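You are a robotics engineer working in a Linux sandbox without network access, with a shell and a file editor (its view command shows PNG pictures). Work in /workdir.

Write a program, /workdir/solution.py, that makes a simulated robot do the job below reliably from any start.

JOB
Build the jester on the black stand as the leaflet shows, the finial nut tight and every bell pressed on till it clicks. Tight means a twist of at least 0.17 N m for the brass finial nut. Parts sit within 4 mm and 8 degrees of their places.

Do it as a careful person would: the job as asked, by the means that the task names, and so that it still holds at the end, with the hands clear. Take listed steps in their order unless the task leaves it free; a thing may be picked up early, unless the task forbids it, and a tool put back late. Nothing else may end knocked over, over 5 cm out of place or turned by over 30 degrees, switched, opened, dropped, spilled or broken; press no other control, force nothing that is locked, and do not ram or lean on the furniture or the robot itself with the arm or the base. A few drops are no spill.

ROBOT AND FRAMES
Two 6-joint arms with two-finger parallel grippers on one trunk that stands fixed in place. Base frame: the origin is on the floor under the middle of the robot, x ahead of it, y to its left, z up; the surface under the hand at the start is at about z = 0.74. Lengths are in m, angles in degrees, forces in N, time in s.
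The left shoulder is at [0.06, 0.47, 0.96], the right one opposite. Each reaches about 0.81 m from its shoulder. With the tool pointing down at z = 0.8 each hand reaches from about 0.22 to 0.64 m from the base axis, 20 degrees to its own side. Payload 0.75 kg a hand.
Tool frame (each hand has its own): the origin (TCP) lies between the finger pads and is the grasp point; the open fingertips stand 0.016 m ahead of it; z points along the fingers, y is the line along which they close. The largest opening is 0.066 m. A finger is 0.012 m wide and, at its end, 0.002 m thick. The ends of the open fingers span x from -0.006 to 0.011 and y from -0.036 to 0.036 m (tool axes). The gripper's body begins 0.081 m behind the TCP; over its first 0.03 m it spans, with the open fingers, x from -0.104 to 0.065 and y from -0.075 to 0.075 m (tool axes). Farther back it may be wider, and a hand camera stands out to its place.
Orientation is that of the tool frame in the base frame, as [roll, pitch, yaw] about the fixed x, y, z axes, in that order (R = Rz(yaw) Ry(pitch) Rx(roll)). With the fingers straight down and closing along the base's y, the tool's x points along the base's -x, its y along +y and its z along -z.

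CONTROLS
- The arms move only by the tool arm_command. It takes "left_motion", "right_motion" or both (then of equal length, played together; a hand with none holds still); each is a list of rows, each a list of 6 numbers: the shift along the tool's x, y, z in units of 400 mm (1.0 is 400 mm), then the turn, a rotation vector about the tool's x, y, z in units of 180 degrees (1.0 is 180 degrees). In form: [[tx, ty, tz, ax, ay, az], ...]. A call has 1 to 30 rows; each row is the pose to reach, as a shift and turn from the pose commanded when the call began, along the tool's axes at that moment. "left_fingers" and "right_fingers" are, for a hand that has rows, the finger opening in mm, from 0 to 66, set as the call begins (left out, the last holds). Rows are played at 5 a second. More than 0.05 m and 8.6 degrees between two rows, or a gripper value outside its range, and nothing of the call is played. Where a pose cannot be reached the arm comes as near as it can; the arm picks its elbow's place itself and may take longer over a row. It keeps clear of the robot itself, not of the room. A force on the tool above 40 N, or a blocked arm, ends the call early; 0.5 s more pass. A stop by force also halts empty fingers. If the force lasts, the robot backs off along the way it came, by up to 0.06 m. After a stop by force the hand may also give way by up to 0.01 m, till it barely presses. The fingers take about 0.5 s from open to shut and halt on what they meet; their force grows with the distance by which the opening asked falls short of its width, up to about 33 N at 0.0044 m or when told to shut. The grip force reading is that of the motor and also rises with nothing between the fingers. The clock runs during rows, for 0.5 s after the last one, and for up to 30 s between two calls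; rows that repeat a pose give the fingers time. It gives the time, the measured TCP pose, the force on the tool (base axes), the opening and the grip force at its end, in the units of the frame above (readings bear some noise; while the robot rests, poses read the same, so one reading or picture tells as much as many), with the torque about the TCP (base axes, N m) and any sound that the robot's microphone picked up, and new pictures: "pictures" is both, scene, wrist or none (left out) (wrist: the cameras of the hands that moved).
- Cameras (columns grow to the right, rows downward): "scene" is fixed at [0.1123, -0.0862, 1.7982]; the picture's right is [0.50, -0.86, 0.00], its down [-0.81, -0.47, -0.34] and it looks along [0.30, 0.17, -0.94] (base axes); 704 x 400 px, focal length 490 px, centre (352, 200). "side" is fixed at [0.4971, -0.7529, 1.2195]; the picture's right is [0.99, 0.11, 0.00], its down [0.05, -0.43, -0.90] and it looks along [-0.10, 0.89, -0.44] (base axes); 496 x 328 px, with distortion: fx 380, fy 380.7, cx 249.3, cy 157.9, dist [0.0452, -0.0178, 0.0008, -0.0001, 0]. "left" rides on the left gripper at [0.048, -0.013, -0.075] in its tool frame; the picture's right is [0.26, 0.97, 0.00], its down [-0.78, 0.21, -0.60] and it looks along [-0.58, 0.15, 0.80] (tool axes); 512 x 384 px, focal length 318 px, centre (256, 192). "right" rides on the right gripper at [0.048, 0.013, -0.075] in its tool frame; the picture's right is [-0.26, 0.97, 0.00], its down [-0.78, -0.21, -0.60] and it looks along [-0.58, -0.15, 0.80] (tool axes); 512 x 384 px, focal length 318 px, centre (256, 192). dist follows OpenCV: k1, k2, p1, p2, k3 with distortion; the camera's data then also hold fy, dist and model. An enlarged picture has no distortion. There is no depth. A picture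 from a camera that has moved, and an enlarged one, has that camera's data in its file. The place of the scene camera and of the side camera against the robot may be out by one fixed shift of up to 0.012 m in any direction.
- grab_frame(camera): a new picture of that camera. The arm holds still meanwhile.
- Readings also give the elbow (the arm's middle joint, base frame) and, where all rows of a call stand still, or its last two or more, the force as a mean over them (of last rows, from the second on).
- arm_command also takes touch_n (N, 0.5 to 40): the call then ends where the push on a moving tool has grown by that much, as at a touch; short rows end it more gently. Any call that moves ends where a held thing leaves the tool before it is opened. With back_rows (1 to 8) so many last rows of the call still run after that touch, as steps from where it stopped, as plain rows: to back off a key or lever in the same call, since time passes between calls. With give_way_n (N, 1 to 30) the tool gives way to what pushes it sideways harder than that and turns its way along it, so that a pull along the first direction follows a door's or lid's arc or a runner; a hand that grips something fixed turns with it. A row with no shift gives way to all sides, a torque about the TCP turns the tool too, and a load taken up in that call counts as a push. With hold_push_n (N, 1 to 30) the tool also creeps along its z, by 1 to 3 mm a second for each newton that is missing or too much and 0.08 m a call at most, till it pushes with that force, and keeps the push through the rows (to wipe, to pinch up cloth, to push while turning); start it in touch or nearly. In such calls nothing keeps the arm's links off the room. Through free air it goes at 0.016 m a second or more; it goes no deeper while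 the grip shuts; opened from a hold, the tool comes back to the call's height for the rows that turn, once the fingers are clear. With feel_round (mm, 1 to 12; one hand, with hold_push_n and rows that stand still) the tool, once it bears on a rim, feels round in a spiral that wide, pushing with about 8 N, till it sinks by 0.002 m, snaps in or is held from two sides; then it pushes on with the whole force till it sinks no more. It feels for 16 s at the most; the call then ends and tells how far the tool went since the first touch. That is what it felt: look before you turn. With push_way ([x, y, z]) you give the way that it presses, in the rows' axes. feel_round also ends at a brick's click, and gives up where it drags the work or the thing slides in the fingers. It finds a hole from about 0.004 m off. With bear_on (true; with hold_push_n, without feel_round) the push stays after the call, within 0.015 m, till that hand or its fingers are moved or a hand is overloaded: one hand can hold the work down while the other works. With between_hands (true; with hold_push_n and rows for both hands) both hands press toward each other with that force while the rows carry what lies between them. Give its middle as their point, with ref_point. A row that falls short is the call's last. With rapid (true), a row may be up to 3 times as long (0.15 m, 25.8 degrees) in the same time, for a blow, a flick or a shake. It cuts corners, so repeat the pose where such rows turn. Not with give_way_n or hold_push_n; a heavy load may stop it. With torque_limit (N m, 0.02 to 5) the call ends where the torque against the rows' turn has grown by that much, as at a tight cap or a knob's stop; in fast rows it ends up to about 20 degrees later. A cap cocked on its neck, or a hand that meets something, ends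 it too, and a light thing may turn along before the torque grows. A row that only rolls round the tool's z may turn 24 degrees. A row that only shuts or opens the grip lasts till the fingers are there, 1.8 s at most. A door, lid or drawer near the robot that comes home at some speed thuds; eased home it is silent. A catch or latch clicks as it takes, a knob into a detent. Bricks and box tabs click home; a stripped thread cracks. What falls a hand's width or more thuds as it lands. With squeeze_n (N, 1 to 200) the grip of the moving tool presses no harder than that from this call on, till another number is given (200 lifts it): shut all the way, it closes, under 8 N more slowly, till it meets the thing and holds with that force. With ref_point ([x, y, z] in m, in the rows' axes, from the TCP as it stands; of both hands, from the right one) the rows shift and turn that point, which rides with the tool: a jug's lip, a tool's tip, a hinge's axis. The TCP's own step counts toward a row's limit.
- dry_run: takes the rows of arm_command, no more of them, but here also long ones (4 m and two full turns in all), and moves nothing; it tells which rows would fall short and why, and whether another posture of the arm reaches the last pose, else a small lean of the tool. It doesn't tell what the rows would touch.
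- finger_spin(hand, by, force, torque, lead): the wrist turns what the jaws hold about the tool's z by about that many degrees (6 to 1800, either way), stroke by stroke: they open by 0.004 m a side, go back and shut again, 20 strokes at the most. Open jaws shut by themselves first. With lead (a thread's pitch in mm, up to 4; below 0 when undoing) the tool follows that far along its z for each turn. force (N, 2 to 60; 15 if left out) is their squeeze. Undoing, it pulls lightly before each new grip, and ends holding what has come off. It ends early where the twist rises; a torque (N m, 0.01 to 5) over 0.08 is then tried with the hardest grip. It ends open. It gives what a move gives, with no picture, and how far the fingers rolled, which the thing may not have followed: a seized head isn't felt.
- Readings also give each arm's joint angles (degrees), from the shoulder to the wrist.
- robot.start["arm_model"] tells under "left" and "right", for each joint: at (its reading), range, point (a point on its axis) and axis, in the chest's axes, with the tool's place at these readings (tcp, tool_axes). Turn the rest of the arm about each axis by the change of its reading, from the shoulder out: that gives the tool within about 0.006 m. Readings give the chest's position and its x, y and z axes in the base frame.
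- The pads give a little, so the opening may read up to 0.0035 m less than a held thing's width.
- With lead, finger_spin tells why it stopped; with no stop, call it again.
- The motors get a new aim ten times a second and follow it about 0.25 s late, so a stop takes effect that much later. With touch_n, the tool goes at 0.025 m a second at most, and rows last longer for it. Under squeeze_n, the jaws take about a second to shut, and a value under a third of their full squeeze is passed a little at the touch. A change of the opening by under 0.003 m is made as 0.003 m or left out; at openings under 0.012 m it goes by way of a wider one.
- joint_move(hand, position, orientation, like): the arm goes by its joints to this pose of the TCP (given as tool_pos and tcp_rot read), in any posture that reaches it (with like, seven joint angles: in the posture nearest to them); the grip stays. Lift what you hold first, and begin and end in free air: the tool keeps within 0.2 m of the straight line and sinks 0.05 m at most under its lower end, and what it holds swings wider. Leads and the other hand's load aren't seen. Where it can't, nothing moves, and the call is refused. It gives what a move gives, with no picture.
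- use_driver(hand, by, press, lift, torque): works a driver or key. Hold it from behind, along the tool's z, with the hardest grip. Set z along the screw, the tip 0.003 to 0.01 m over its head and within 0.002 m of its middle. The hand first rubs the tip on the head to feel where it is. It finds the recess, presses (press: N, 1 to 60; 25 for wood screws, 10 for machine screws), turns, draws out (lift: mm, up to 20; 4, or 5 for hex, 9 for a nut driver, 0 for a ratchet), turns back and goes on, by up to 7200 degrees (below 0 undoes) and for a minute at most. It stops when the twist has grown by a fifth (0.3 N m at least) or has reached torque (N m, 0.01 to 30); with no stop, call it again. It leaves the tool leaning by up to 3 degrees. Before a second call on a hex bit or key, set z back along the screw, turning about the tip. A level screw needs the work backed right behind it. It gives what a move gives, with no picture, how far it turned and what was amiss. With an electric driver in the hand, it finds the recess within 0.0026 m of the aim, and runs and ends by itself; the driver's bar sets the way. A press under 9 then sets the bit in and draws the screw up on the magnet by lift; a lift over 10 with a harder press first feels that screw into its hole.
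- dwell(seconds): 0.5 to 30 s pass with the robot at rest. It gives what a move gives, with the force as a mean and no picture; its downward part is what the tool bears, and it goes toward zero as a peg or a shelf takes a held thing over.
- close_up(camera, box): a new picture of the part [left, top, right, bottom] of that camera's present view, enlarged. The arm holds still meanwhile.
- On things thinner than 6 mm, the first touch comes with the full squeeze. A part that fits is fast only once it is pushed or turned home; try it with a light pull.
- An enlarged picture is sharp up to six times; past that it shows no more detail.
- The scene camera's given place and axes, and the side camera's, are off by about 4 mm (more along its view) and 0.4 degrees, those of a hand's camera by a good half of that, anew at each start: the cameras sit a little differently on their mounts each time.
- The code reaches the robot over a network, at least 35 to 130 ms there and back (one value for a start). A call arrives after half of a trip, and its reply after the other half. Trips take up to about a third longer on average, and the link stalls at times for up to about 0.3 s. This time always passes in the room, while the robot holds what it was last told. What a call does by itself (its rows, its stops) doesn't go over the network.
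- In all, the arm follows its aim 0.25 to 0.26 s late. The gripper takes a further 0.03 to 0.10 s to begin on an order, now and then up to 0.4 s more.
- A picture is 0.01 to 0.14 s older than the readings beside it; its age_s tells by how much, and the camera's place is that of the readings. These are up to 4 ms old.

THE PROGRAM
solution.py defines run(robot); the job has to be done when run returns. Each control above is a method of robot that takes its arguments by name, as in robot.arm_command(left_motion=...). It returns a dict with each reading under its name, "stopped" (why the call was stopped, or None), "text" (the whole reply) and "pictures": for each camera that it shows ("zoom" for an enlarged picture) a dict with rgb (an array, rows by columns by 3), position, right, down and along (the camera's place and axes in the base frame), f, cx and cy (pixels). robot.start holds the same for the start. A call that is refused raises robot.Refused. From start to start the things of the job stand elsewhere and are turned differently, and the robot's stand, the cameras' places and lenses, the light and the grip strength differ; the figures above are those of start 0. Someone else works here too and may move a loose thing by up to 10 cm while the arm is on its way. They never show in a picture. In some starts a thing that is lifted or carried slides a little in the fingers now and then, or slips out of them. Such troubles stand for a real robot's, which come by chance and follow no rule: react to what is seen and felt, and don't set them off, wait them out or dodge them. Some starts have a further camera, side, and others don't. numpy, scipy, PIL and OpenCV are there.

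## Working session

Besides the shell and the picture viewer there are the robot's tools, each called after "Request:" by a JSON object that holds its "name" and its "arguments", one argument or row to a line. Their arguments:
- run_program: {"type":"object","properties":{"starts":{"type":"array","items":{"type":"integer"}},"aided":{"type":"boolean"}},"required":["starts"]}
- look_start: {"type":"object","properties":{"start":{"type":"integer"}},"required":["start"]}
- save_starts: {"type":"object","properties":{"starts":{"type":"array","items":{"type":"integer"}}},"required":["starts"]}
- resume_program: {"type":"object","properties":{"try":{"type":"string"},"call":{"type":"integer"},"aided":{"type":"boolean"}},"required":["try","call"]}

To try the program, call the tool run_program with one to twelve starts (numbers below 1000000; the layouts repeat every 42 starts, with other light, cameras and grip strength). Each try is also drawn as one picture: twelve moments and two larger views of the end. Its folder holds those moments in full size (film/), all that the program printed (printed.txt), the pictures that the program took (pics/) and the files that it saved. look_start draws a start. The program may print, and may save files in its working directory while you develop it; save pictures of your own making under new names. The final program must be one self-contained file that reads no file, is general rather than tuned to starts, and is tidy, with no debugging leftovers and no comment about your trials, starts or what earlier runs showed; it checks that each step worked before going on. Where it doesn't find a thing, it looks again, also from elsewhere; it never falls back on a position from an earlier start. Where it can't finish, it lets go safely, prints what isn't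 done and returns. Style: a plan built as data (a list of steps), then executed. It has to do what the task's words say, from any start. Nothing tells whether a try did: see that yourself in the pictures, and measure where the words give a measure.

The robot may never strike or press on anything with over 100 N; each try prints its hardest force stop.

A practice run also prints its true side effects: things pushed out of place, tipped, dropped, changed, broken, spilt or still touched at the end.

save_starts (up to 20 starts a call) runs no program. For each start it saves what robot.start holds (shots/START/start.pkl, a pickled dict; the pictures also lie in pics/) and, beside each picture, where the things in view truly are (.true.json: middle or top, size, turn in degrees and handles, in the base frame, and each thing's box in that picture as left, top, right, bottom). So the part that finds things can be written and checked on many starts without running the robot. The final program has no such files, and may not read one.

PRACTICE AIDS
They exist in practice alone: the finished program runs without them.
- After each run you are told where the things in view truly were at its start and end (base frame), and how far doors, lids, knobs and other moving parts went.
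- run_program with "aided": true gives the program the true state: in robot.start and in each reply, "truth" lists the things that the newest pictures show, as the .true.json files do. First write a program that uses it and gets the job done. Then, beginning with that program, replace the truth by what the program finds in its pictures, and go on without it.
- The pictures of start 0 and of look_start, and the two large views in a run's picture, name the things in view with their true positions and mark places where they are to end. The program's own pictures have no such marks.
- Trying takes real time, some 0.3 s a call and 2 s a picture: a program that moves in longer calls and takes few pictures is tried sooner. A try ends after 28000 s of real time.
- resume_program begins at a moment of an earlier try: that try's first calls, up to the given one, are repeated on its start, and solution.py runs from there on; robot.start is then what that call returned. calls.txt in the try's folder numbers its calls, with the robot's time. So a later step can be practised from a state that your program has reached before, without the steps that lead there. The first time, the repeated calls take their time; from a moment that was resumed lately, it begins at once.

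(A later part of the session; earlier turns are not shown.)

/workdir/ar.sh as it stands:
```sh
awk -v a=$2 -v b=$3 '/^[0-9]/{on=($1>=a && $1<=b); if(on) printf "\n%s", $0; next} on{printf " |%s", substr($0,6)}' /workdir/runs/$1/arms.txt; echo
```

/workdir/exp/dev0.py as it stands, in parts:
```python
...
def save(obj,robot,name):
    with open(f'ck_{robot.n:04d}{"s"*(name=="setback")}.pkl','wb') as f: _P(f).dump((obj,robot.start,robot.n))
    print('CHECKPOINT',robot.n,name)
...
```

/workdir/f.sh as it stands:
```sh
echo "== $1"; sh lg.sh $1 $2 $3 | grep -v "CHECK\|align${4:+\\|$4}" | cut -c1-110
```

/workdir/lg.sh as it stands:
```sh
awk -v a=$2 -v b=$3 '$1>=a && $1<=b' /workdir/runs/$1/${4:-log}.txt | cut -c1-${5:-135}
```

View /workdir/v/a.png

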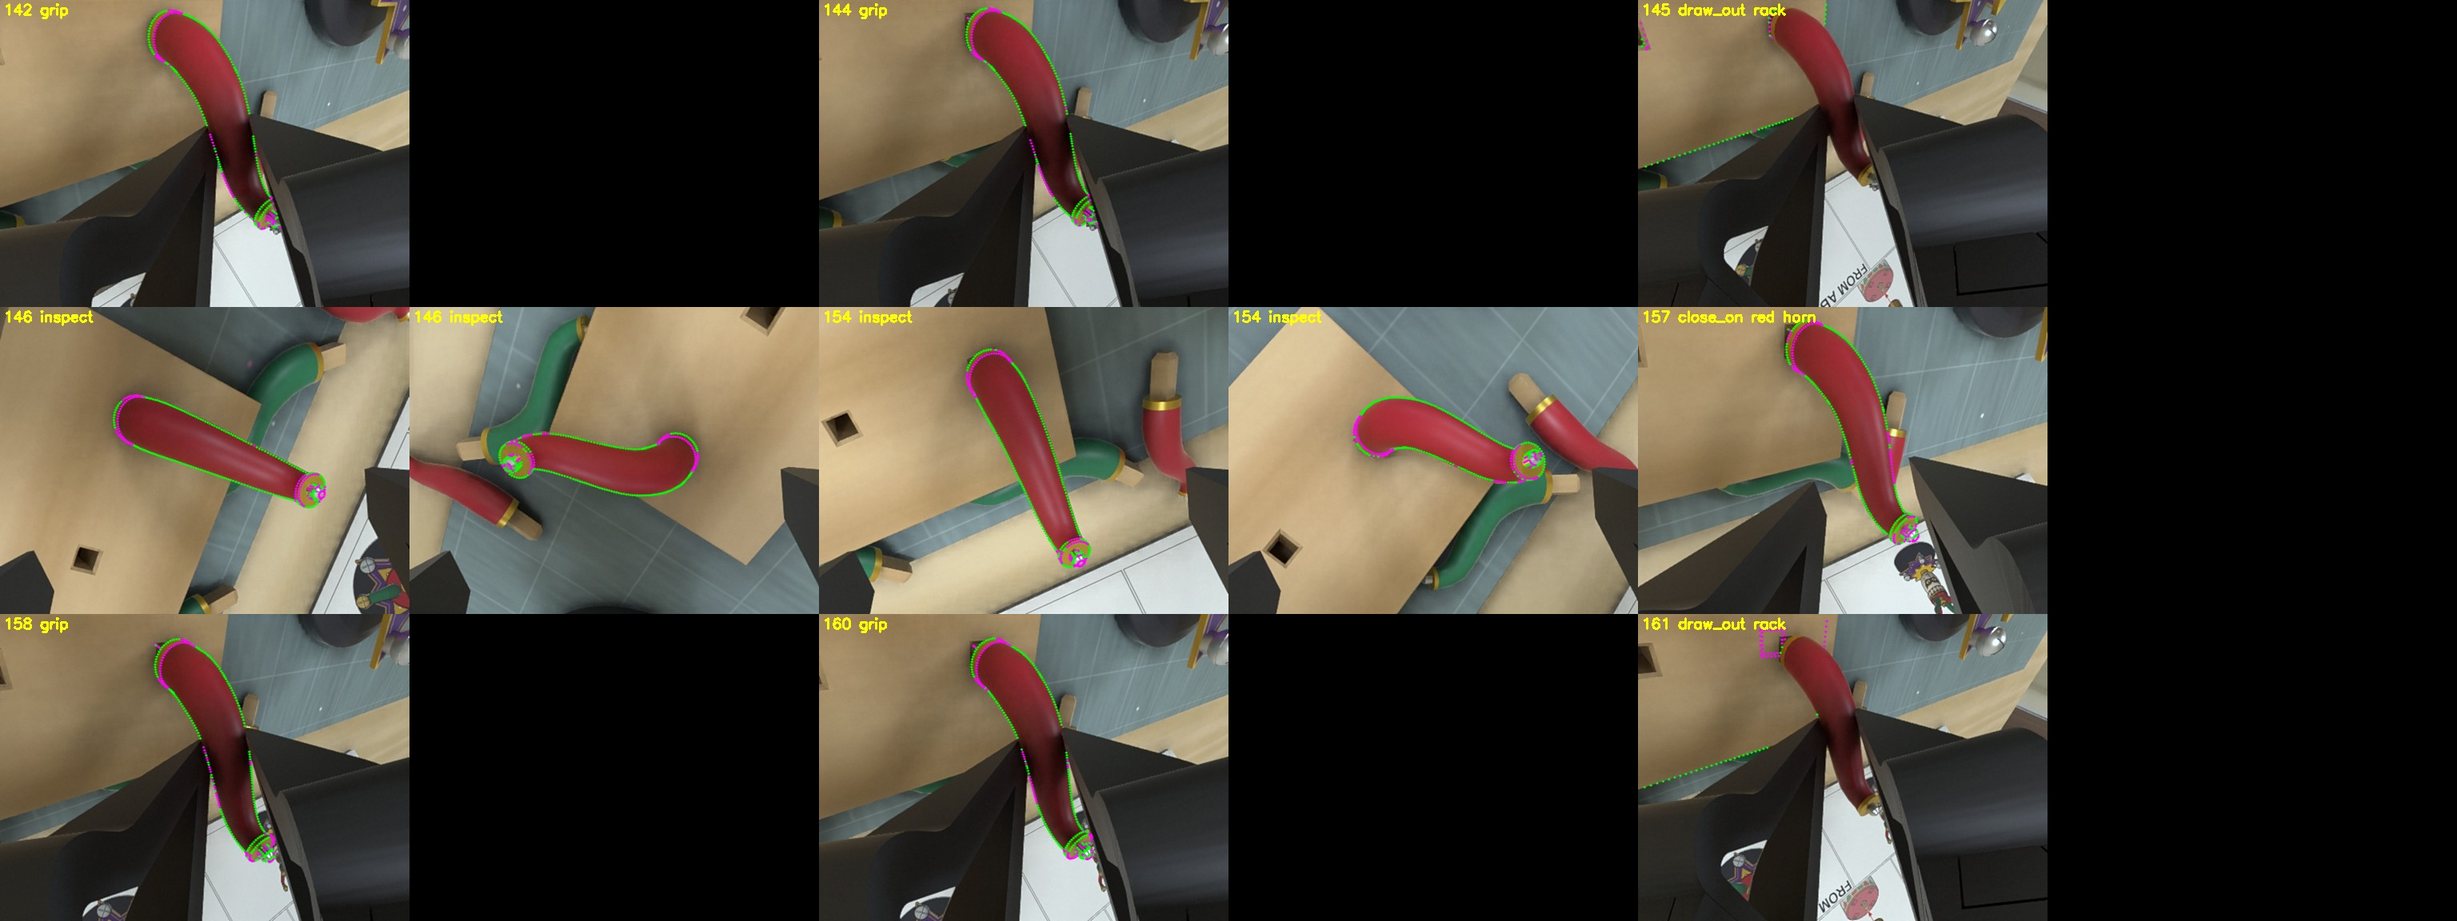

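```bash
cd /workdir && sh f.sh 037_start43 515 540 'follow_host\|sight_host'; sh f.sh 037_start43 1085 1200 'follow_host\|sight_host'; sh f.sh 037_start43 1480 1650 'follow_host\|sight_host'
```

```text
== 037_start43
 518    shut w 54.0 [-0.4 0.0 0.0]
 521    grip1 0.41 [3.0 0.8 6.0 -19.9 13.0 -32.4] w 51.3 #81
 530    grip1 0.08 [-0.0 -0.0 0.0 -0.0 0.0 0.0] w 51.3 #82
 530 Setback: the head is not made out in the fingers
 530   free_hands
 535    grip1 0.13 [-0.0 -0.0 0.0 -0.0 0.0 0.0] w 51.3 #83
 535   set_down
== 037_start43
1093    follow_stand [-0.3 0.9 0.0 0.0 0.0 4.7] #141
1094 Done: screw the nut tight
1094 FIT red horn t 2051 real 2364
1110    inspect red horn 0.54 [488.4 -108.6 756.8] moved 14.2 tilt 93 #142
1110   take right red horn cost 2.6 w 17/22 lean 22 tilt 17 [1.3 -3.7 18.0]
1115    close_on red horn 0.59 [-0.8 -0.5 0.1 -0.2 0.1 -0.5] #143
1120    shut w 12.8 [2.2 0.0 4.3]
1121    >> 1121 stopped in row 3 (right hand): the held thing left the tool; the commanded pose is now the mea
1121 Setback: the right arm was stopped: stopped in row 3 (right hand): the held thing left the tool; the comm
1121   free_hands
1124 Setback: the red horn is not where it was
1124   free_hands
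1130 FIT red horn t 2107 real 2418
1130   look_for
1183    inspect red horn 0.56 [488.8 -108.1 756.4] moved 0.2 tilt 93 #144
1183   take right red horn cost 2.6 w 17/22 lean 32 tilt 29 [0.6 -3.4 18.3]
1188    close_on red horn 0.53 [-0.4 -0.4 0.2 -0.2 0.1 -0.2] #145
1192 Setback: the fingers do not get round the red horn
1192   free_hands
1198 FIT red horn t 2250 real 2521
== 037_start43
1493    is_seated green horn 0.45 [-0.3 -0.4 0.6 2.0 -0.5 0.6] #181
1494 FIT red horn t 2867 real 3069
1503    inspect red horn 0.57 [488.7 -107.6 756.5] moved 0.5 tilt 90 #182
1503   take right red horn cost 2.6 w 17/22 lean 25 tilt 25 [0.5 -3.0 17.6]
1508    close_on red horn 0.65 [-0.2 -0.1 0.3 0.1 -0.1 -0.2] #183
1516    shut w 15.9 [-0.6 0.0 1.5]
1518    >> 1518 stopped in row 2 (right hand): the held thing left the tool; the commanded pose is now the mea
1518 Setback: the right arm was stopped: stopped in row 2 (right hand): the held thing left the tool; the comm
1518   free_hands
1521 Setback: the red horn is not where it was
1521   free_hands
1527 FIT red horn t 2926 real 3116
1527   look_for
1590    inspect red horn 0.63 [480.3 -142.6 763.9] moved 11.1 tilt 118 #184
1590   take left red horn cost 5.2 w 10/20 lean 51 tilt 46 [38.7 4.1 53.9]
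1598    close_on red horn 0.60 [0.4 -0.9 0.2 -0.0 0.0 -1.2] #185
1606 Setback: the fingers missed the red horn
1606   free_hands
1612 FIT red horn t 3124 real 3236
1632    inspect red horn 0.64 [480.4 -138.0 756.7] moved 8.5 tilt 90 #186
1632   take right red horn cost 2.5 w 16/27 lean 31 tilt 13 [6.6 2.0 26.1]
1638    close_on red horn 0.59 [-0.3 0.0 -0.0 0.0 -0.2 -0.0] #187
1645 Setback: the fingers do not get round the red horn
1645 END real 3288 cpu 226
```

```bash
cd /workdir && python3 - <<'EOF'
import glob,sys
from PIL import Image
open('xs.py','w').write('''import glob,sys
from PIL import Image
run,cols,scale=sys.argv[1],int(sys.argv[2]),float(sys.argv[3]); tiles=[]
for k in sys.argv[4:]:
    im=Image.open(glob.glob(f'/workdir/runs/{run}/x{int(k):03d}_*.jpg')[0])
    tiles+=[im.crop((x,0,x+512,384)).resize((int(512*scale),int(384*scale))) for x in range(0,im.width,512)]
w,h=tiles[0].size; out=Image.new('RGB',(w*cols,h*((len(tiles)+cols-1)//cols)))
for i,t in enumerate(tiles): out.paste(t,(w*(i%cols),h*(i//cols)))
out.save('/workdir/v/a.png')
''')
EOF
python3 xs.py 037_start43 4 0.8 142 143 145 183 184 185 186 187 81 82
```

```text
(no output)
```

View /workdir/v/a.png

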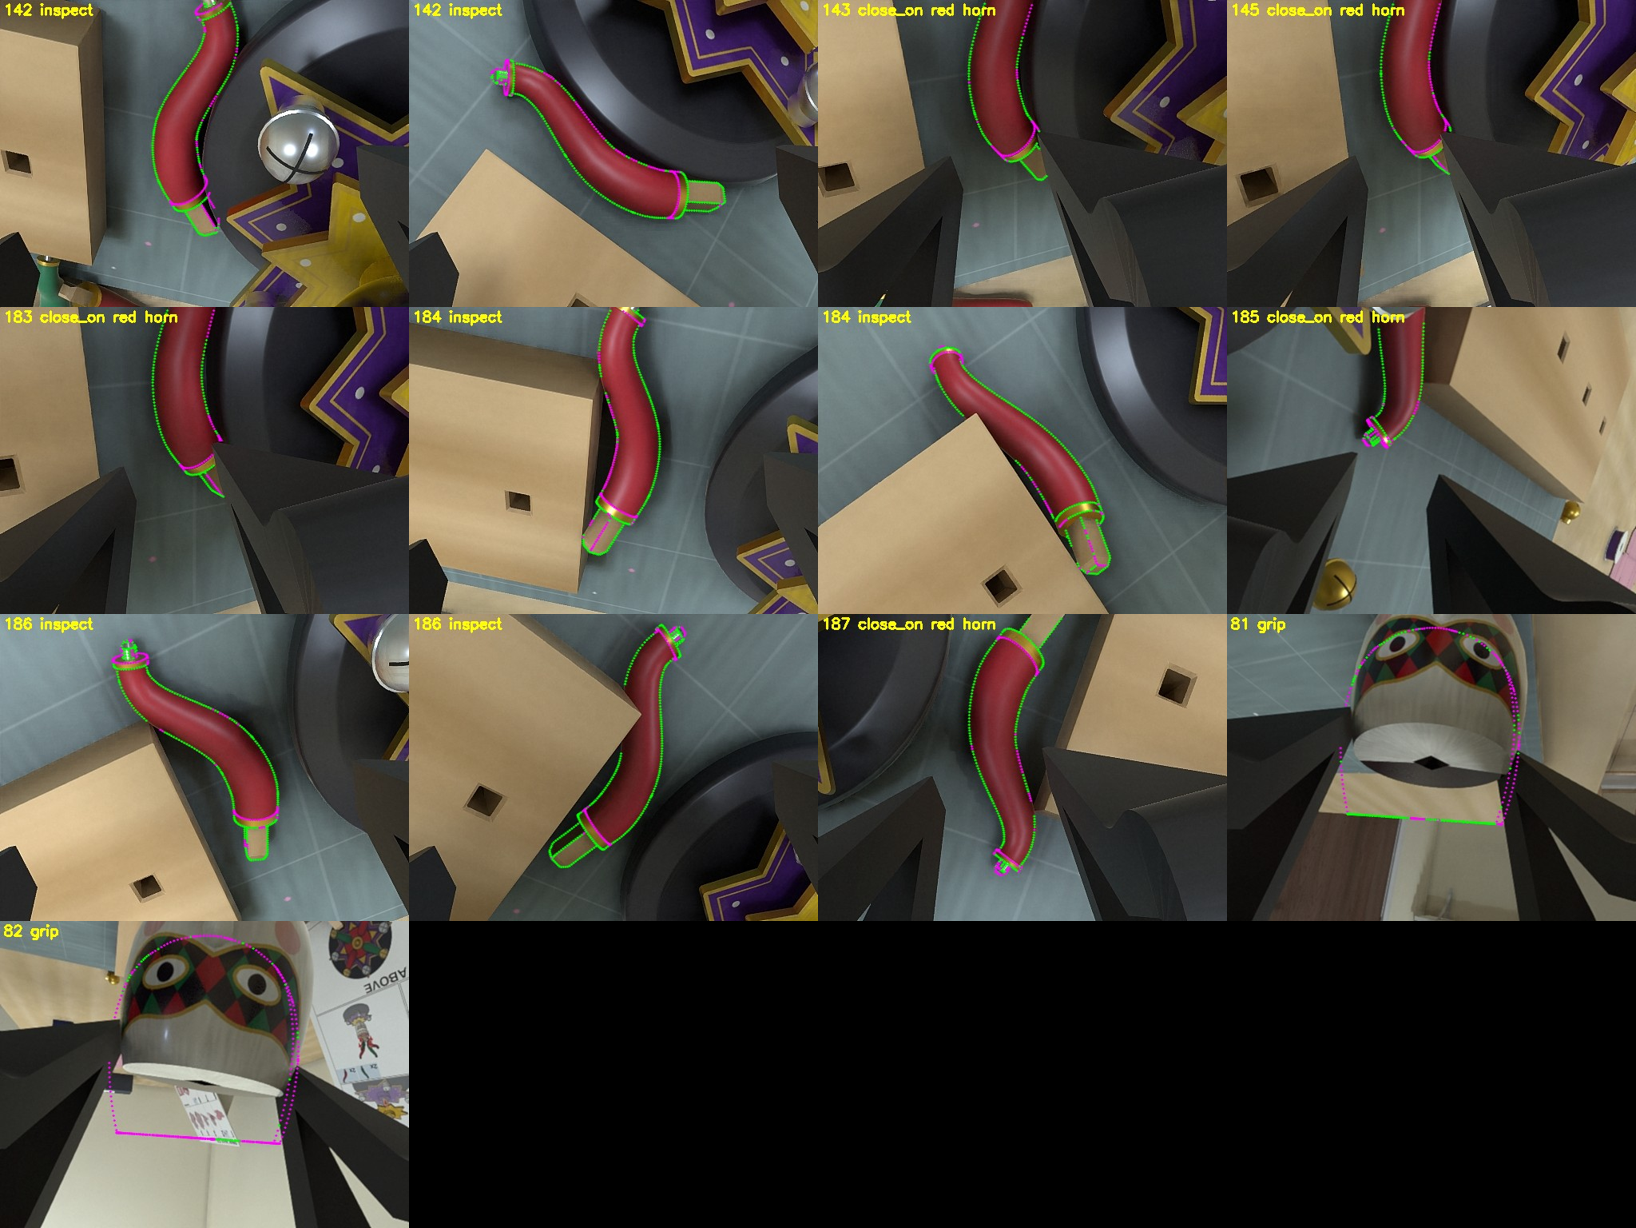

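```bash
cd /workdir && sh f.sh 037_start12 1335 1368 'follow_host\|sight_host'; sh f.sh 037_start12 1420 1680 'follow_host\|sight_host\|press\|grip' | awk '!/wriggle/'
```

```text
== 037_start12
1338    inspect green horn 0.42 [619.8 -317.0 747.1] moved 1.2 tilt 85 #189
1347   take right green horn cost 0.5 w 13/22 lean 18 tilt 7 [21.8 -0.5 38.1]
1352    close_on green horn 0.54 [-0.2 -0.2 0.1 0.2 -0.2 0.2] #192
1360    shut w 12.9 [0.3 -0.0 0.8]
1363    grip1 0.40 [0.6 0.1 -0.4 0.1 -0.6 0.2] w 12.9 #193
1364    >> 1364 stopped in row 6 (right hand): the held thing left the tool; the commanded pose is now the mea
1364 Setback: the right arm was stopped: stopped in row 6 (right hand): the held thing left the tool; the comm
1364   free_hands
1367 Setback: the green horn is not where it was
1367   free_hands
== 037_start12
1424    inspect green horn 0.53 [539.0 -334.2 751.5] moved 0.6 tilt 85 #194
1434   take right green horn cost 0.5 w 16/26 lean 19 tilt 7 [5.3 0.5 23.2]
1441    close_on green horn 0.59 [-0.1 -0.1 -0.2 -0.0 0.2 0.1] #197
1448    shut w 16.0 [-0.3 0.0 0.3]
1451   hand_over
1455   take left green horn cost 0.7 w 13/21 lean 39 tilt 39 [28.0 -0.2 41.4]
1461    close_on green horn 0.55 [-0.3 0.9 0.7 0.1 -0.3 0.1] #200
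1466    shut w 12.2 [0.3 -0.0 0.6]
1485    take_bearings crown 0.53 [0.0 0.7 0.1 0.0 -0.0 -0.1] #204
1485    bearings [-2.5 -1.8 29.8] slip 2 witness True
1494    sink [-0.1 0.0 23.2] -> [2.3 5.3 7.6] False F [2.6 -6.4 14.4] lean 32
1500    take_bearings crown 0.49 [-0.0 0.2 -0.5 -0.0 0.0 -0.0] #207
1500    bearings [-0.3 -0.1 29.2] slip 8 witness True
1527    sink [-1.6 0.3 19.9] -> [0.4 8.5 -0.7] False F [-7.6 17.6 4.1] lean 38
1533    take_bearings crown 0.17 [-1.0 1.7 0.5 0.0 0.0 -0.0] #210
1533    bearings [-3.6 8.2 26.9] slip 9 witness True
1546    take_bearings crown 0.00 [0.0 0.0 0.0 -0.0 -0.0 -0.0] #213
1546    bearings [-0.9 4.8 31.6] slip 0 witness True
1553    sink [-1.7 2.5 20.9] -> [1.1 8.9 15.8] False F [-1.2 -1.2 12.9] lean 38
1559    take_bearings crown 0.00 [0.0 0.0 0.0 -0.0 -0.0 -0.0] #216
1559    bearings [-1.8 4.4 29.7] slip 6 witness True
1565    sink [1.4 0.0 21.7] -> [3.0 6.8 17.1] False F [1.7 -5.2 18.6] lean 44
1571    take_bearings crown 0.00 [0.0 0.0 0.0 -0.0 -0.0 -0.0] #219
1571    bearings [0.7 6.8 27.1] slip 6 witness True
1578    sink [0.6 -0.5 21.6] -> [3.5 4.5 18.5] False F [-2.6 1.2 16.0] lean 44
1584    take_bearings crown 0.00 [0.0 0.0 0.0 -0.0 -0.0 -0.0] #222
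1584    bearings [1.0 7.6 26.4] slip 4 witness True
1592    sink [-0.7 0.2 21.2] -> [0.6 5.5 18.0] False F [-2.8 3.6 13.4] lean 42
1598    take_bearings crown 0.00 [0.0 0.0 0.0 -0.0 -0.0 -0.0] #225
1598    bearings [0.1 5.7 26.5] slip 4 witness True
1606    sink [-0.8 -1.8 23.2] -> [1.4 7.9 16.9] False F [0.7 -1.5 16.9] lean 42
1612    take_bearings crown 0.00 [0.0 0.0 0.0 -0.0 -0.0 -0.0] #228
1612    bearings [-0.1 4.9 29.0] slip 8 witness True
1618    sink [1.0 1.1 22.4] -> [3.9 6.1 18.0] False F [-1.0 0.3 10.0] lean 46
1624    take_bearings crown 0.00 [0.0 0.0 0.0 -0.0 -0.0 -0.0] #231
1624    bearings [1.0 5.2 26.9] slip 9 witness True
1639    take_bearings crown 0.00 [0.0 0.0 0.0 -0.0 -0.0 -0.0] #234
1639    bearings [0.9 2.8 28.9] slip 2 witness True
1644    sink [-1.3 1.3 22.2] -> [-0.2 6.1 16.2] False F [-0.8 0.1 15.4] lean 45
1650    take_bearings crown 0.00 [0.0 0.0 0.0 -0.0 -0.0 -0.0] #237
1650    bearings [-1.4 3.1 27.4] slip 2 witness True
1650 Setback: the green horn does not go on
1650   free_hands
1655   set_down
1665 FIT green horn t 2929 real 3244
1676    inspect green horn 0.04 [371.8 -154.8 792.4] moved 0.0 tilt 3 #239
1676 Setback: the green horn is not where it was
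1676   free_hands
1680 FIT green horn t 2954 real 3259
1680   look_for
```

```bash
cd /workdir && sh f.sh 037_start12 1680 1952 'follow_host\|sight_host\|press'
```

```text
== 037_start12
1680 FIT green horn t 2954 real 3259
1680   look_for
1733    inspect green horn 0.60 [399.5 -185.1 765.8] moved 0.5 tilt 129 #240
1743   take right green horn cost 0.3 w 17/25 lean 11 tilt 5 [1.6 -0.2 16.8]
1750    close_on green horn 0.61 [-0.1 0.2 -0.1 -0.5 -0.1 0.2] #243
1757    shut w 16.7 [-1.1 0.0 0.8]
1760    grip1 0.48 [1.4 -0.0 -0.2 -0.0 0.5 0.5] w 16.7 #244
1760   hand_over
1763    grip1 0.49 [0.0 -0.0 -0.2 0.0 -0.1 0.0] w 16.7 #245
1763   take left green horn cost 1.1 w 13/22 lean 74 tilt 30 [22.1 0.0 39.2]
1768    close_on green horn 0.41 [0.4 1.3 0.9 0.5 -0.2 0.1] #246
1772    shut w 12.2 [0.1 -0.0 0.4]
1775    grip1 0.46 [0.1 -0.1 0.5 -0.7 -0.4 -0.3] w 12.2 #247
1788    grip1 0.47 [-0.1 -0.0 0.1 0.2 0.0 0.7] w 11.9 #248
1790    grip2 0.44 [-0.0 0.0 0.1 0.0 0.0 -0.1] w 11.9 #249
1790    take_bearings crown 0.45 [-0.4 0.3 0.6 -0.0 -0.0 -0.2] #250
1790    bearings [0.5 -0.6 31.2] slip 0 witness True
1795    sink [0.4 -0.0 22.4] -> [-1.7 5.3 15.0] False F [-0.2 1.8 15.7] lean 18
1799    grip1 0.47 [0.0 -0.1 -0.5 0.8 -7.5 0.4] w 12.2 #251
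1801    grip2 0.43 [0.0 0.1 0.1 0.2 0.1 -0.6] w 12.2 #252
1801    take_bearings crown 0.47 [0.1 0.1 0.2 -0.0 -0.0 -0.3] #253
1801    bearings [-0.3 -1.3 31.6] slip 7 witness True
1808    sink [-1.0 -0.2 22.7] -> [-0.4 1.2 16.6] False F [1.8 0.6 19.8] lean 12
1812    grip1 0.48 [-0.2 -0.0 -0.6 0.2 -3.5 0.4] w 12.2 #254
1814    grip2 0.43 [0.0 0.0 -0.0 0.1 0.0 -0.2] w 12.2 #255
1814    take_bearings crown 0.42 [0.1 -0.1 0.1 0.0 0.0 -0.3] #256
1814    bearings [0.4 -1.8 30.3] slip 11 witness True
1827    grip1 0.50 [-0.1 -0.0 0.0 -0.3 0.1 0.4] w 12.2 #257
1829    grip2 0.47 [0.0 0.0 -0.0 0.1 0.0 -0.2] w 12.2 #258
1829    take_bearings crown 0.37 [0.3 -0.1 -0.1 -0.0 -0.0 -0.2] #259
1829    bearings [-1.8 0.3 30.9] slip 0 witness True
1837    sink [0.7 -0.2 22.4] -> [1.2 1.3 17.3] False F [1.7 -0.7 21.1] lean 8
1841    grip1 0.48 [-0.1 -0.0 0.1 -0.1 -3.2 0.6] w 12.2 #260
1843    grip2 0.46 [0.0 0.0 -0.0 0.1 -0.0 -0.3] w 12.2 #261
1843    take_bearings crown 0.37 [0.2 -0.2 -0.0 -0.0 0.0 -0.2] #262
1843    bearings [1.9 -0.6 29.7] slip 3 witness True
1850    sink [-0.6 -1.6 22.8] -> [-0.3 0.4 16.4] False F [1.9 -0.1 21.0] lean 6
1854    grip1 0.42 [-0.6 -0.0 -0.5 -0.4 -4.1 0.5] w 12.2 #263
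1856    grip2 0.42 [0.1 0.0 -0.0 -0.1 0.1 -0.1] w 12.2 #264
1856    take_bearings crown 0.37 [-0.1 -0.3 0.3 0.0 0.0 -0.3] #265
1856    bearings [1.0 -2.6 30.1] slip 7 witness True
1863    sink [1.4 -0.1 22.9] -> [1.0 4.2 15.9] False F [0.9 -0.7 21.6] lean 1
1867    grip1 0.43 [-0.2 0.1 0.7 -0.7 -5.7 1.0] w 12.2 #266
1869    grip2 0.45 [-0.0 -0.0 -0.4 -0.0 -0.5 -0.3] w 12.2 #267
1869    take_bearings crown 0.37 [0.7 -0.0 -0.1 0.0 -0.0 -0.1] #268
1869    bearings [3.1 -0.8 32.9] slip 13 witness True
1880    grip1 0.47 [-0.5 -0.1 -0.2 -1.1 -1.2 1.3] w 12.2 #269
1882    grip2 0.42 [0.4 0.1 0.0 0.6 0.9 -1.3] w 12.2 #270
1882    take_bearings crown 0.27 [-0.4 -0.8 0.3 -0.0 -0.0 -0.3] #271
1882    bearings [1.8 0.8 28.4] slip 1 witness True
1891    sink [1.2 -3.0 23.5] -> [-1.7 2.3 15.6] False F [-2.4 3.3 15.5] lean 6
1895    grip1 0.53 [0.3 0.0 -0.2 -1.0 -6.2 0.5] w 12.2 #272
1897    grip2 0.49 [-0.0 -0.0 -0.1 0.1 -0.1 -0.1] w 12.2 #273
1897    take_bearings crown 0.34 [-0.5 -0.1 1.1 0.0 -0.0 -0.1] #274
1897    bearings [1.4 -2.6 29.5] slip 7 witness True
1901    sink [-2.1 -0.9 22.1] -> [-2.9 5.3 14.3] False F [2.6 -1.4 22.3] lean 13
1905    grip1 0.54 [0.1 0.0 -0.0 0.0 -7.4 0.4] w 12.2 #275
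1907    grip2 0.51 [-0.1 0.0 -0.1 0.8 -0.3 -0.6] w 12.2 #276
1907    take_bearings crown 0.46 [0.1 -0.3 -0.4 -0.0 0.0 -0.1] #277
1907    bearings [-0.8 -1.2 32.0] slip 14 witness True
1907 Setback: the green horn cannot be seated as it is held
1907   free_hands
1912    grip1 0.54 [0.1 -0.1 0.0 -0.6 0.4 0.5] w 12.2 #278
1912   set_down
1924 FIT green horn t 3412 real 3731
1951    inspect green horn 0.05 [348.4 -18.1 792.4] moved 0.0 tilt 6 #279
1951 Setback: the green horn is not where it was
1951 END real 3762 cpu 232
```

```bash
cd /workdir && python3 xs.py 037_start12 4 0.8 203 204 207 210 213 249 250 253 259 265; sh ar.sh 037_start12 1791 1796 | cut -c1-175; sh lg.sh 037_start12 1791 1796
```

```text
1791 l q [-38.56 14.89 89.52 -9.90 57.29 28.28] tip [432.8 135.9 954.0] F [0.7 -2.0 4.0] w 11.9 | settle goal-q [0.10 0.01 0.20 -0.34 -0.21 0.03] tipgoal [432.6 135.8 953.1]
1792 l q [-38.51 15.02 89.50 -10.07 57.26 28.24] tip [433.0 135.6 953.2] F [0.9 -1.3 4.3] w 11.9 | settle goal-q [0.05 -0.12 0.23 -0.18 -0.18 0.07] tipgoal [432.6 135.8 953.1]
1793 l q [-38.39 15.18 90.10 -10.55 56.34 28.64] tip [433.2 135.2 949.3] F [2.8 -0.3 11.1] w 11.9 | glide goal-q [-0.07 0.07 0.49 0.17 -0.46 -0.09] tipgoal [432.6 135.8 946.2]
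1794 l q [-38.17 15.12 90.31 -10.89 56.34 28.87] tip [433.0 136.3 948.7] F [1.7 -0.7 11.4] w 11.9 | exert goal-q [-0.22 0.06 -0.21 0.34 -0.00 -0.23] tipgoal [433.2 135.2 949.3
1795 l q [-37.80 15.17 90.56 -10.92 57.07 28.89] tip [431.8 140.8 946.1] F [-0.2 1.8 15.7] w 12.2 | exert goal-q [-0.38 -0.05 -0.25 0.03 -0.73 -0.03] tipgoal [433.0 136.3 948.
1796 l q [-37.84 15.12 90.62 -10.80 57.01 28.79] tip [431.8 140.9 946.2] F [-0.9 0.7 1.5] w 12.2 | fingers goal-q [0.04 0.06 -0.06 -0.12 0.06 0.10] tipgoal [431.8 140.8 946.1]
1794     press 6 [0.2 0.2 18.0] F [1.7 -0.7 11.4]
1795     press 11 [-1.7 5.3 15.0] F [-0.2 1.8 15.7]
1795    sink [0.4 -0.0 22.4] -> [-1.7 5.3 15.0] False F [-0.2 1.8 15.7] lean 18
```

View /workdir/v/a.png

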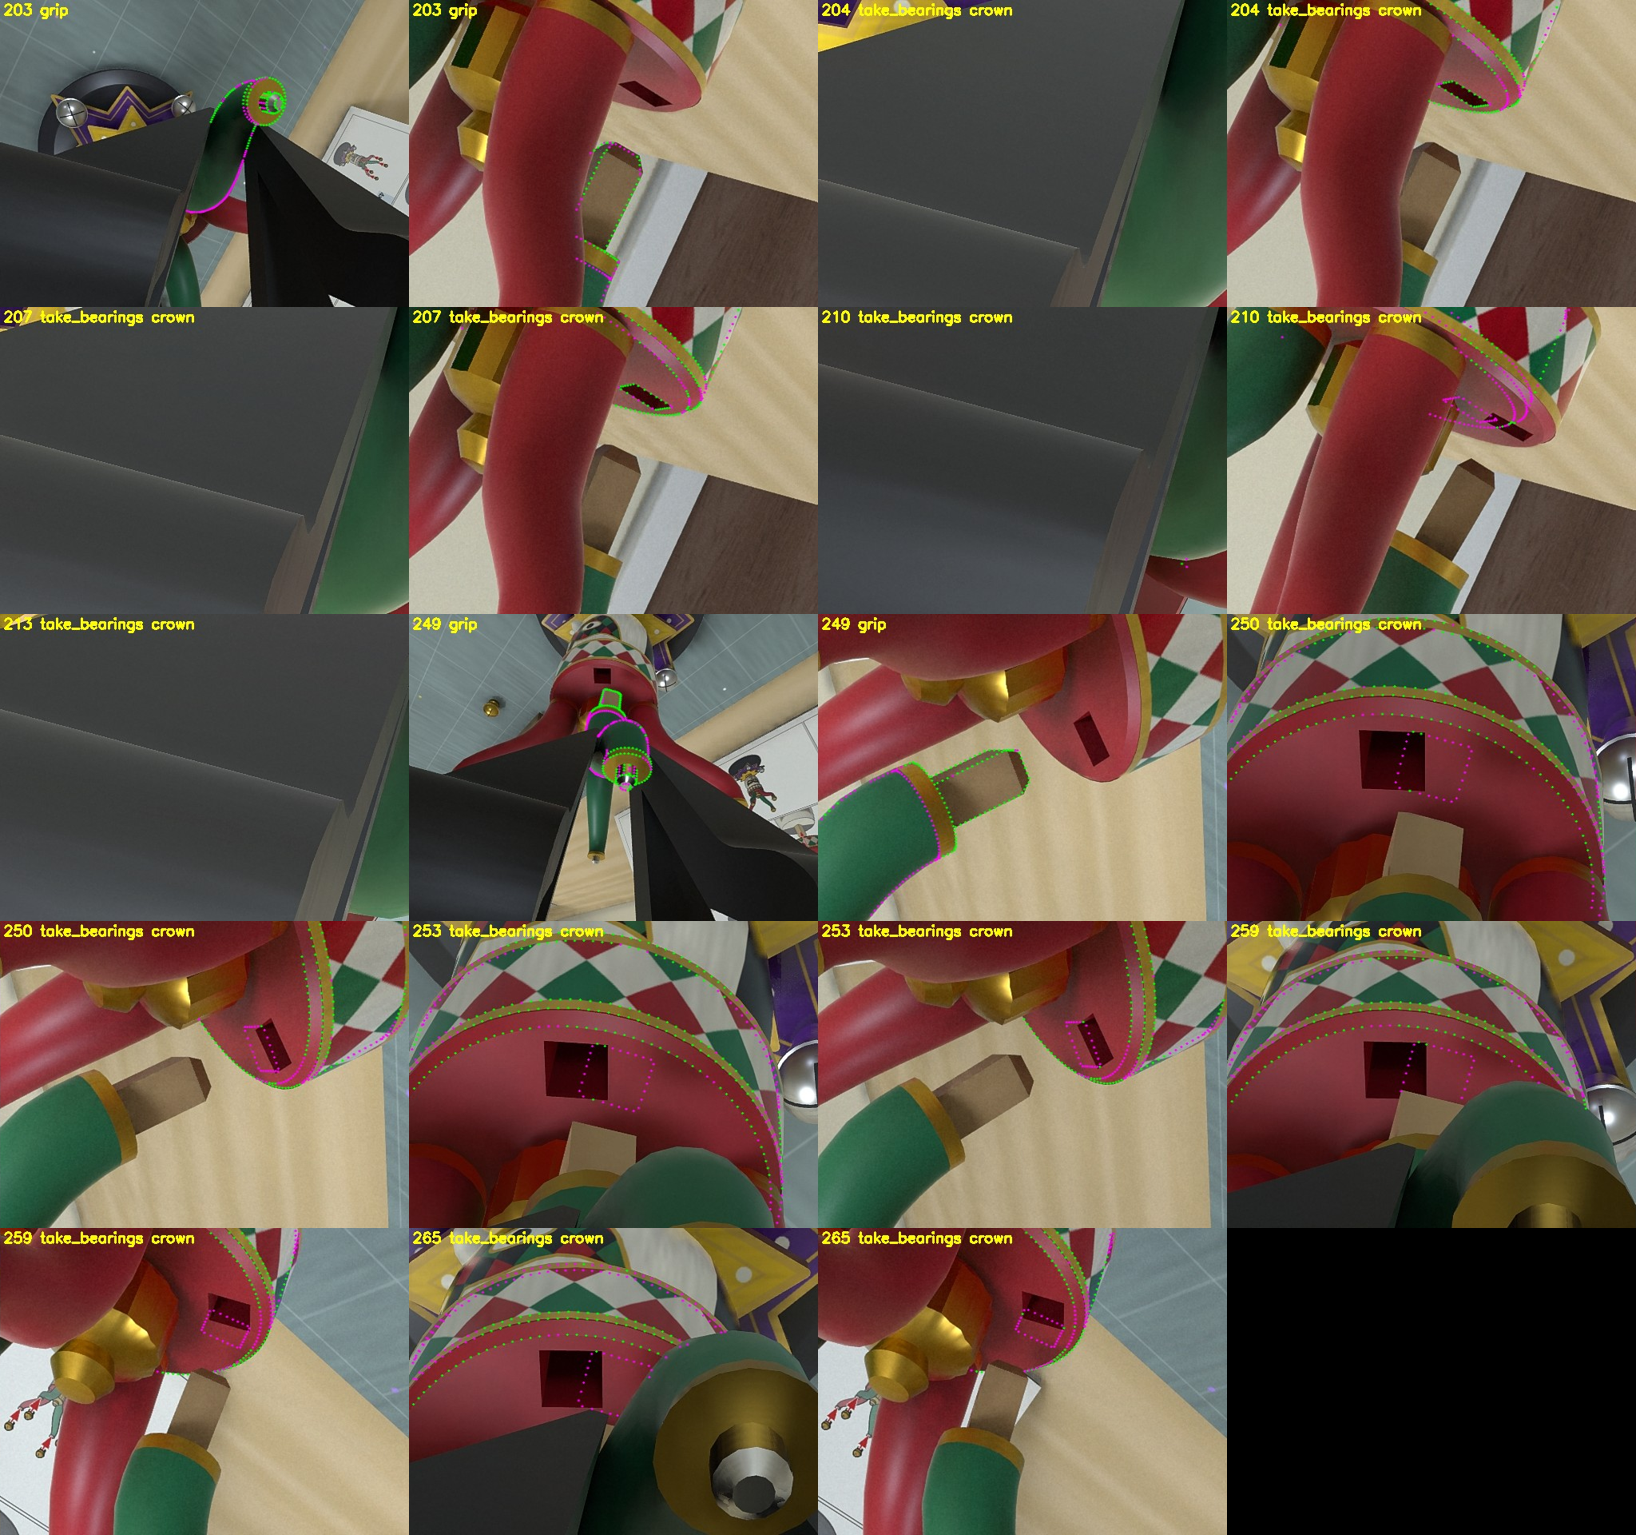

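```bash
cd /workdir && sh f.sh 037_start12 1733 1744; sh f.sh 037_start13 1040 1355 'press\|grip\|wriggle\|close_on' | cut -c1-95
```

```text
== 037_start12
1733    inspect green horn 0.60 [399.5 -185.1 765.8] moved 0.5 tilt 129 #240
1743    follow_host crown 0.27 [-0.8 7.2 -0.4 -0.2 0.1 0.6] #241
1743    sight_host crown 0.61 [-0.2 0.4 0.5 -0.0 -0.0 -0.9] #242
1743   take right green horn cost 0.3 w 17/25 lean 11 tilt 5 [1.6 -0.2 16.8]
== 037_start13
1052    follow_host crown 0.21 [1.6 0.7 0.3 -0.1 0.1 -0.2] #155
1052    is_seated green horn 0.59 [-0.0 -0.3 0.9 -0.1 1.4 0.1] #156
1053 FIT green horn t 1981 real 2096
1064    inspect green horn 0.52 [557.8 89.5 756.0] moved 0.8 tilt 90 #157
1064   take left green horn cost 0.7 w 16/26 lean 33 tilt 2 [5.2 0.2 23.5]
1075    shut w 17.1 [0.4 -0.0 0.4]
1078   set_down
1096    inspect green horn 0.67 [362.9 -82.5 756.3] moved 1.9 tilt 90 #160
1104    follow_host crown 0.33 [0.3 -0.0 -0.0 0.1 0.1 0.0] #161
1104    sight_host crown 0.57 [-0.4 -0.2 0.3 -0.0 -0.0 0.1] #162
1104   take right green horn cost 0.6 w 14/24 lean 24 tilt 3 [15.5 -0.1 34.3]
1118    shut w 15.1 [0.1 -0.0 -0.4]
1133    take_bearings crown 0.48 [2.4 -0.8 -2.1 0.0 -0.0 -0.2] #167
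1133    bearings [-1.2 0.5 31.8] slip 2 witness True
1138    sink [-0.2 0.1 22.5] -> [-1.0 0.7 18.7] False F [0.4 2.9 15.3] lean 75
1144    take_bearings crown 0.50 [1.0 -1.0 -0.3 -0.0 0.0 0.1] #170
1144    bearings [-0.2 1.0 28.9] slip 4 witness True
1148    sink [0.7 -0.8 22.7] -> [0.9 -0.2 19.7] False F [1.1 3.5 15.7] lean 75
1154    take_bearings crown 0.52 [0.2 -0.2 -0.3 0.0 0.0 0.0] #173
1154    bearings [0.8 -0.4 28.4] slip 5 witness True
1158    sink [-1.0 -1.1 22.2] -> [-0.9 -0.3 20.0] False F [1.7 3.5 14.5] lean 74
1164    take_bearings crown 0.51 [-0.0 -0.2 -0.2 -0.0 -0.0 0.1] #176
1164    bearings [-1.4 -1.0 28.1] slip 6 witness True
1169    sink [0.4 1.1 22.1] -> [0.6 1.8 20.5] False F [2.2 5.0 16.0] lean 74
1175    take_bearings crown 0.53 [0.3 0.1 -0.0 0.0 -0.0 -0.1] #179
1175    bearings [0.3 1.9 28.1] slip 7 witness True
1181    sink [0.3 -2.1 22.2] -> [1.3 -1.3 20.6] False F [1.3 3.4 15.3] lean 74
1187    take_bearings crown 0.52 [-0.2 -0.1 0.1 0.0 -0.0 0.0] #182
1187    bearings [0.6 -1.6 27.2] slip 7 witness True
1192    sink [1.7 0.9 22.8] -> [1.5 1.6 20.5] False F [0.3 2.8 14.9] lean 74
1198    take_bearings crown 0.52 [0.2 0.1 -0.0 -0.0 0.0 0.0] #185
1198    bearings [0.5 0.3 27.1] slip 7 witness True
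1202    sink [-1.9 -0.3 21.5] -> [-0.8 0.9 20.7] False F [1.1 3.4 15.6] lean 74
1208    take_bearings crown 0.51 [0.0 -0.1 -0.0 -0.0 -0.0 -0.0] #188
1208    bearings [-1.1 0.3 27.9] slip 7 witness True
1212    sink [-0.9 2.1 21.3] -> [-0.6 2.8 20.6] False F [3.0 5.6 16.1] lean 74
1218    take_bearings crown 0.51 [0.1 -0.1 0.1 0.0 0.0 -0.0] #191
1218    bearings [-0.9 2.4 27.3] slip 7 witness True
1223    sink [-1.8 -1.7 22.2] -> [-0.6 -0.6 20.6] False F [2.1 3.6 15.3] lean 74
1229    take_bearings crown 0.52 [-0.1 -0.0 -0.0 -0.0 0.0 0.0] #194
1229    bearings [-1.4 -1.3 27.1] slip 7 witness True
1229 Setback: the green horn does not go on
1229   free_hands
1234   set_down
1243 FIT green horn t 2319 real 2471
1252    inspect green horn 0.62 [363.0 -82.0 756.1] moved 1.5 tilt 90 #196
1262    follow_host crown 0.36 [-3.3 2.1 1.8 0.2 0.0 -0.3] #197
1262    sight_host crown 0.63 [-0.4 0.4 0.3 -0.0 0.0 0.3] #198
1262   take right green horn cost 0.6 w 17/27 lean 2 tilt 2 [2.1 -1.0 16.5]
1277    shut w 16.8 [-1.0 -0.0 0.2]
1280   hand_over
1283   take left green horn cost 0.5 w 13/22 lean 38 tilt 37 [22.0 0.1 37.8]
1294    shut w 13.0 [-0.4 0.0 0.0]
1309    take_bearings crown 0.63 [-0.1 3.3 1.4 -0.0 -0.0 -0.0] #206
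1309    bearings [1.6 -3.8 27.5] slip 2 witness True
1315    sink [1.4 0.3 22.9] -> [-5.0 -3.8 18.4] False F [2.3 -2.8 11.0] lean 26
1321    take_bearings crown 0.57 [0.0 -0.6 -0.3 0.0 0.0 -0.0] #209
1321    bearings [-1.3 1.4 29.2] slip 5 witness True
1331    sink [-1.3 -0.0 21.2] -> [-6.5 -1.3 2.3] False F [3.6 -3.0 11.0] lean 32
1337    take_bearings crown 0.16 [-2.1 0.6 -0.0 -0.0 -0.0 -0.0] #212
1337    bearings [-6.4 -3.2 27.7] slip 6 witness True
1345    sink [-1.2 0.2 22.2] -> [-17.0 -5.9 8.7] False F [-0.2 -2.3 9.2] lean 28
1351    take_bearings crown 0.43 [-2.7 -2.0 -0.5 -0.0 -0.0 -0.3] #215
1351    bearings [7.3 2.8 42.7] slip 29 witness True
1351 Setback: the green horn cannot be seated as it is held
1351   free_hands
```

```bash
cd /workdir && sh f.sh 037_start15 1290 1790 'press\|grip\|wriggle\|close_on\|  bearings' | cut -c1-95
```

```text
== 037_start15
1300    shut w 7.3 [-0.5 -0.0 -0.2]
1303   set_down
1321    inspect red horn 0.67 [359.2 -47.4 756.5] moved 2.2 tilt 90 #183
1330    follow_host crown 0.33 [-0.1 0.5 1.4 -0.7 -0.3 -0.5] #184
1330    sight_host crown 0.61 [-0.4 -0.3 0.1 -0.0 0.0 0.5] #185
1330   take right red horn cost 0.6 w 14/24 lean 24 tilt 3 [15.5 -0.1 34.3]
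1345    shut w 15.2 [-0.8 0.0 -0.9]
1362    take_bearings crown 0.53 [-0.3 -2.2 -1.2 0.0 0.0 -0.7] #190
1370    sink [-0.3 0.2 20.7] -> [-1.3 3.0 18.5] False F [1.1 7.9 13.6] lean 77
1376    take_bearings crown 0.00 [0.0 0.0 0.0 -0.0 -0.0 -0.0] #193
1384    sink [-1.8 -2.4 19.4] -> [0.4 1.2 19.1] False F [-0.3 1.8 14.1] lean 78
1390    take_bearings crown 0.00 [0.0 0.0 0.0 -0.0 -0.0 -0.0] #196
1398    sink [-0.3 -2.0 22.5] -> [-0.1 -1.3 19.3] False F [1.1 5.0 14.1] lean 80
1404    take_bearings crown 0.00 [0.0 0.0 0.0 -0.0 -0.0 -0.0] #199
1412    sink [1.2 0.6 22.6] -> [0.2 -0.1 18.7] False F [1.1 2.6 13.9] lean 81
1418    take_bearings crown 0.00 [0.0 0.0 0.0 -0.0 -0.0 -0.0] #202
1426    sink [-0.2 1.0 22.5] -> [-1.1 1.2 18.3] False F [1.2 4.6 14.2] lean 81
1432    take_bearings crown 0.00 [0.0 0.0 0.0 -0.0 -0.0 -0.0] #205
1441    sink [-1.9 -0.6 23.5] -> [-2.4 1.4 15.4] False F [-0.1 1.1 14.3] lean 80
1447    take_bearings crown 0.00 [0.0 0.0 0.0 -0.0 -0.0 -0.0] #208
1455    sink [1.7 -1.2 20.4] -> [0.4 -0.2 18.8] False F [1.5 4.1 13.8] lean 79
1461    take_bearings crown 0.00 [0.0 0.0 0.0 -0.0 -0.0 -0.0] #211
1467    sink [1.4 1.5 21.9] -> [0.6 1.8 18.6] False F [-1.2 -3.2 14.3] lean 79
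1473    take_bearings crown 0.00 [0.0 0.0 0.0 -0.0 -0.0 -0.0] #214
1477    sink [0.4 -2.4 21.6] -> [0.6 -0.8 18.9] False F [0.3 0.8 13.9] lean 79
1483    take_bearings crown 0.00 [0.0 0.0 0.0 -0.0 -0.0 -0.0] #217
1483 Setback: the red horn does not go on
1483   free_hands
1488   set_down
1499 FIT red horn t 2814 real 3007
1508    inspect red horn 0.64 [357.1 -48.7 756.5] moved 1.8 tilt 90 #219
1517    follow_host crown 0.34 [0.8 2.4 0.8 0.2 -0.1 0.2] #220
1517    sight_host crown 0.63 [-0.1 -0.1 0.1 0.0 -0.0 0.4] #221
1517   take right red horn cost 0.6 w 13/22 lean 24 tilt 3 [21.7 -0.1 38.3]
1529    shut w 12.9 [1.8 -0.0 0.4]
1543    take_bearings crown 0.53 [-1.4 -3.2 -1.4 -0.0 0.0 -0.6] #226
1563    sink [0.9 -0.0 25.3] -> [-5.5 5.4 1.0] False F [3.2 13.9 4.4] lean 75
1569    take_bearings crown 0.48 [-4.6 1.5 -1.0 0.0 0.0 -0.2] #229
1589    sink [-1.1 -0.3 22.1] -> [-2.7 4.4 1.5] False F [2.9 12.4 3.9] lean 74
1595    take_bearings crown 0.55 [-1.8 0.7 -0.4 0.0 0.0 0.0] #232
1609    sink [-0.7 -0.1 23.5] -> [-5.8 3.1 1.8] False F [5.5 16.6 0.4] lean 74
1615    take_bearings crown 0.00 [0.0 0.0 0.0 0.0 0.0 -0.0] #235
1623    sink [-0.2 1.5 24.0] -> [-2.4 4.3 19.9] False F [-2.2 -3.3 14.1] lean 74
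1629    take_bearings crown 0.00 [0.0 0.0 0.0 0.0 0.0 -0.0] #238
1637    sink [-0.3 -1.9 22.5] -> [-3.5 2.2 20.1] False F [1.5 8.7 14.5] lean 74
1643    take_bearings crown 0.00 [0.0 0.0 0.0 0.0 0.0 -0.0] #241
1650    sink [1.2 0.9 22.0] -> [-0.2 5.1 19.7] False F [0.0 4.5 14.7] lean 73
1656    take_bearings crown 0.00 [0.0 0.0 0.0 0.0 0.0 -0.0] #244
1664    sink [2.4 0.2 22.1] -> [0.6 3.5 19.8] False F [1.4 9.9 14.9] lean 72
1670    take_bearings crown 0.00 [0.0 0.0 0.0 0.0 0.0 -0.0] #247
1678    sink [0.3 0.8 21.9] -> [-3.1 2.4 20.0] False F [2.4 11.4 15.0] lean 71
1684    take_bearings crown 0.00 [0.0 0.0 0.0 0.0 0.0 -0.0] #250
1692    sink [-1.1 -1.3 22.1] -> [-0.9 2.6 20.8] False F [-0.1 2.8 13.9] lean 70
1698    take_bearings crown 0.00 [0.0 0.0 0.0 0.0 0.0 -0.0] #253
1698 Setback: the red horn does not go on
1698   free_hands
1703   set_down
1716 FIT red horn t 3180 real 3549
1725    inspect red horn 0.65 [361.7 -46.7 756.3] moved 5.5 tilt 90 #255
1735    follow_host crown 0.34 [-1.0 5.3 2.0 0.7 0.1 6.7] #256
1735    sight_host crown 0.60 [-0.0 0.2 0.1 -0.0 0.0 0.1] #257
1735   take right red horn cost 0.8 w 17/27 lean 2 tilt 1 [0.3 -1.0 9.8]
1750    shut w 16.8 [-1.0 -0.0 -1.1]
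1753   hand_over
1757   take left red horn cost 0.8 w 13/21 lean 30 tilt 28 [27.9 0.0 41.8]
1771    shut w 11.6 [-0.1 -0.0 0.5]
1789    take_bearings crown 0.66 [0.4 0.6 1.4 -0.0 0.0 -0.2] #265
```

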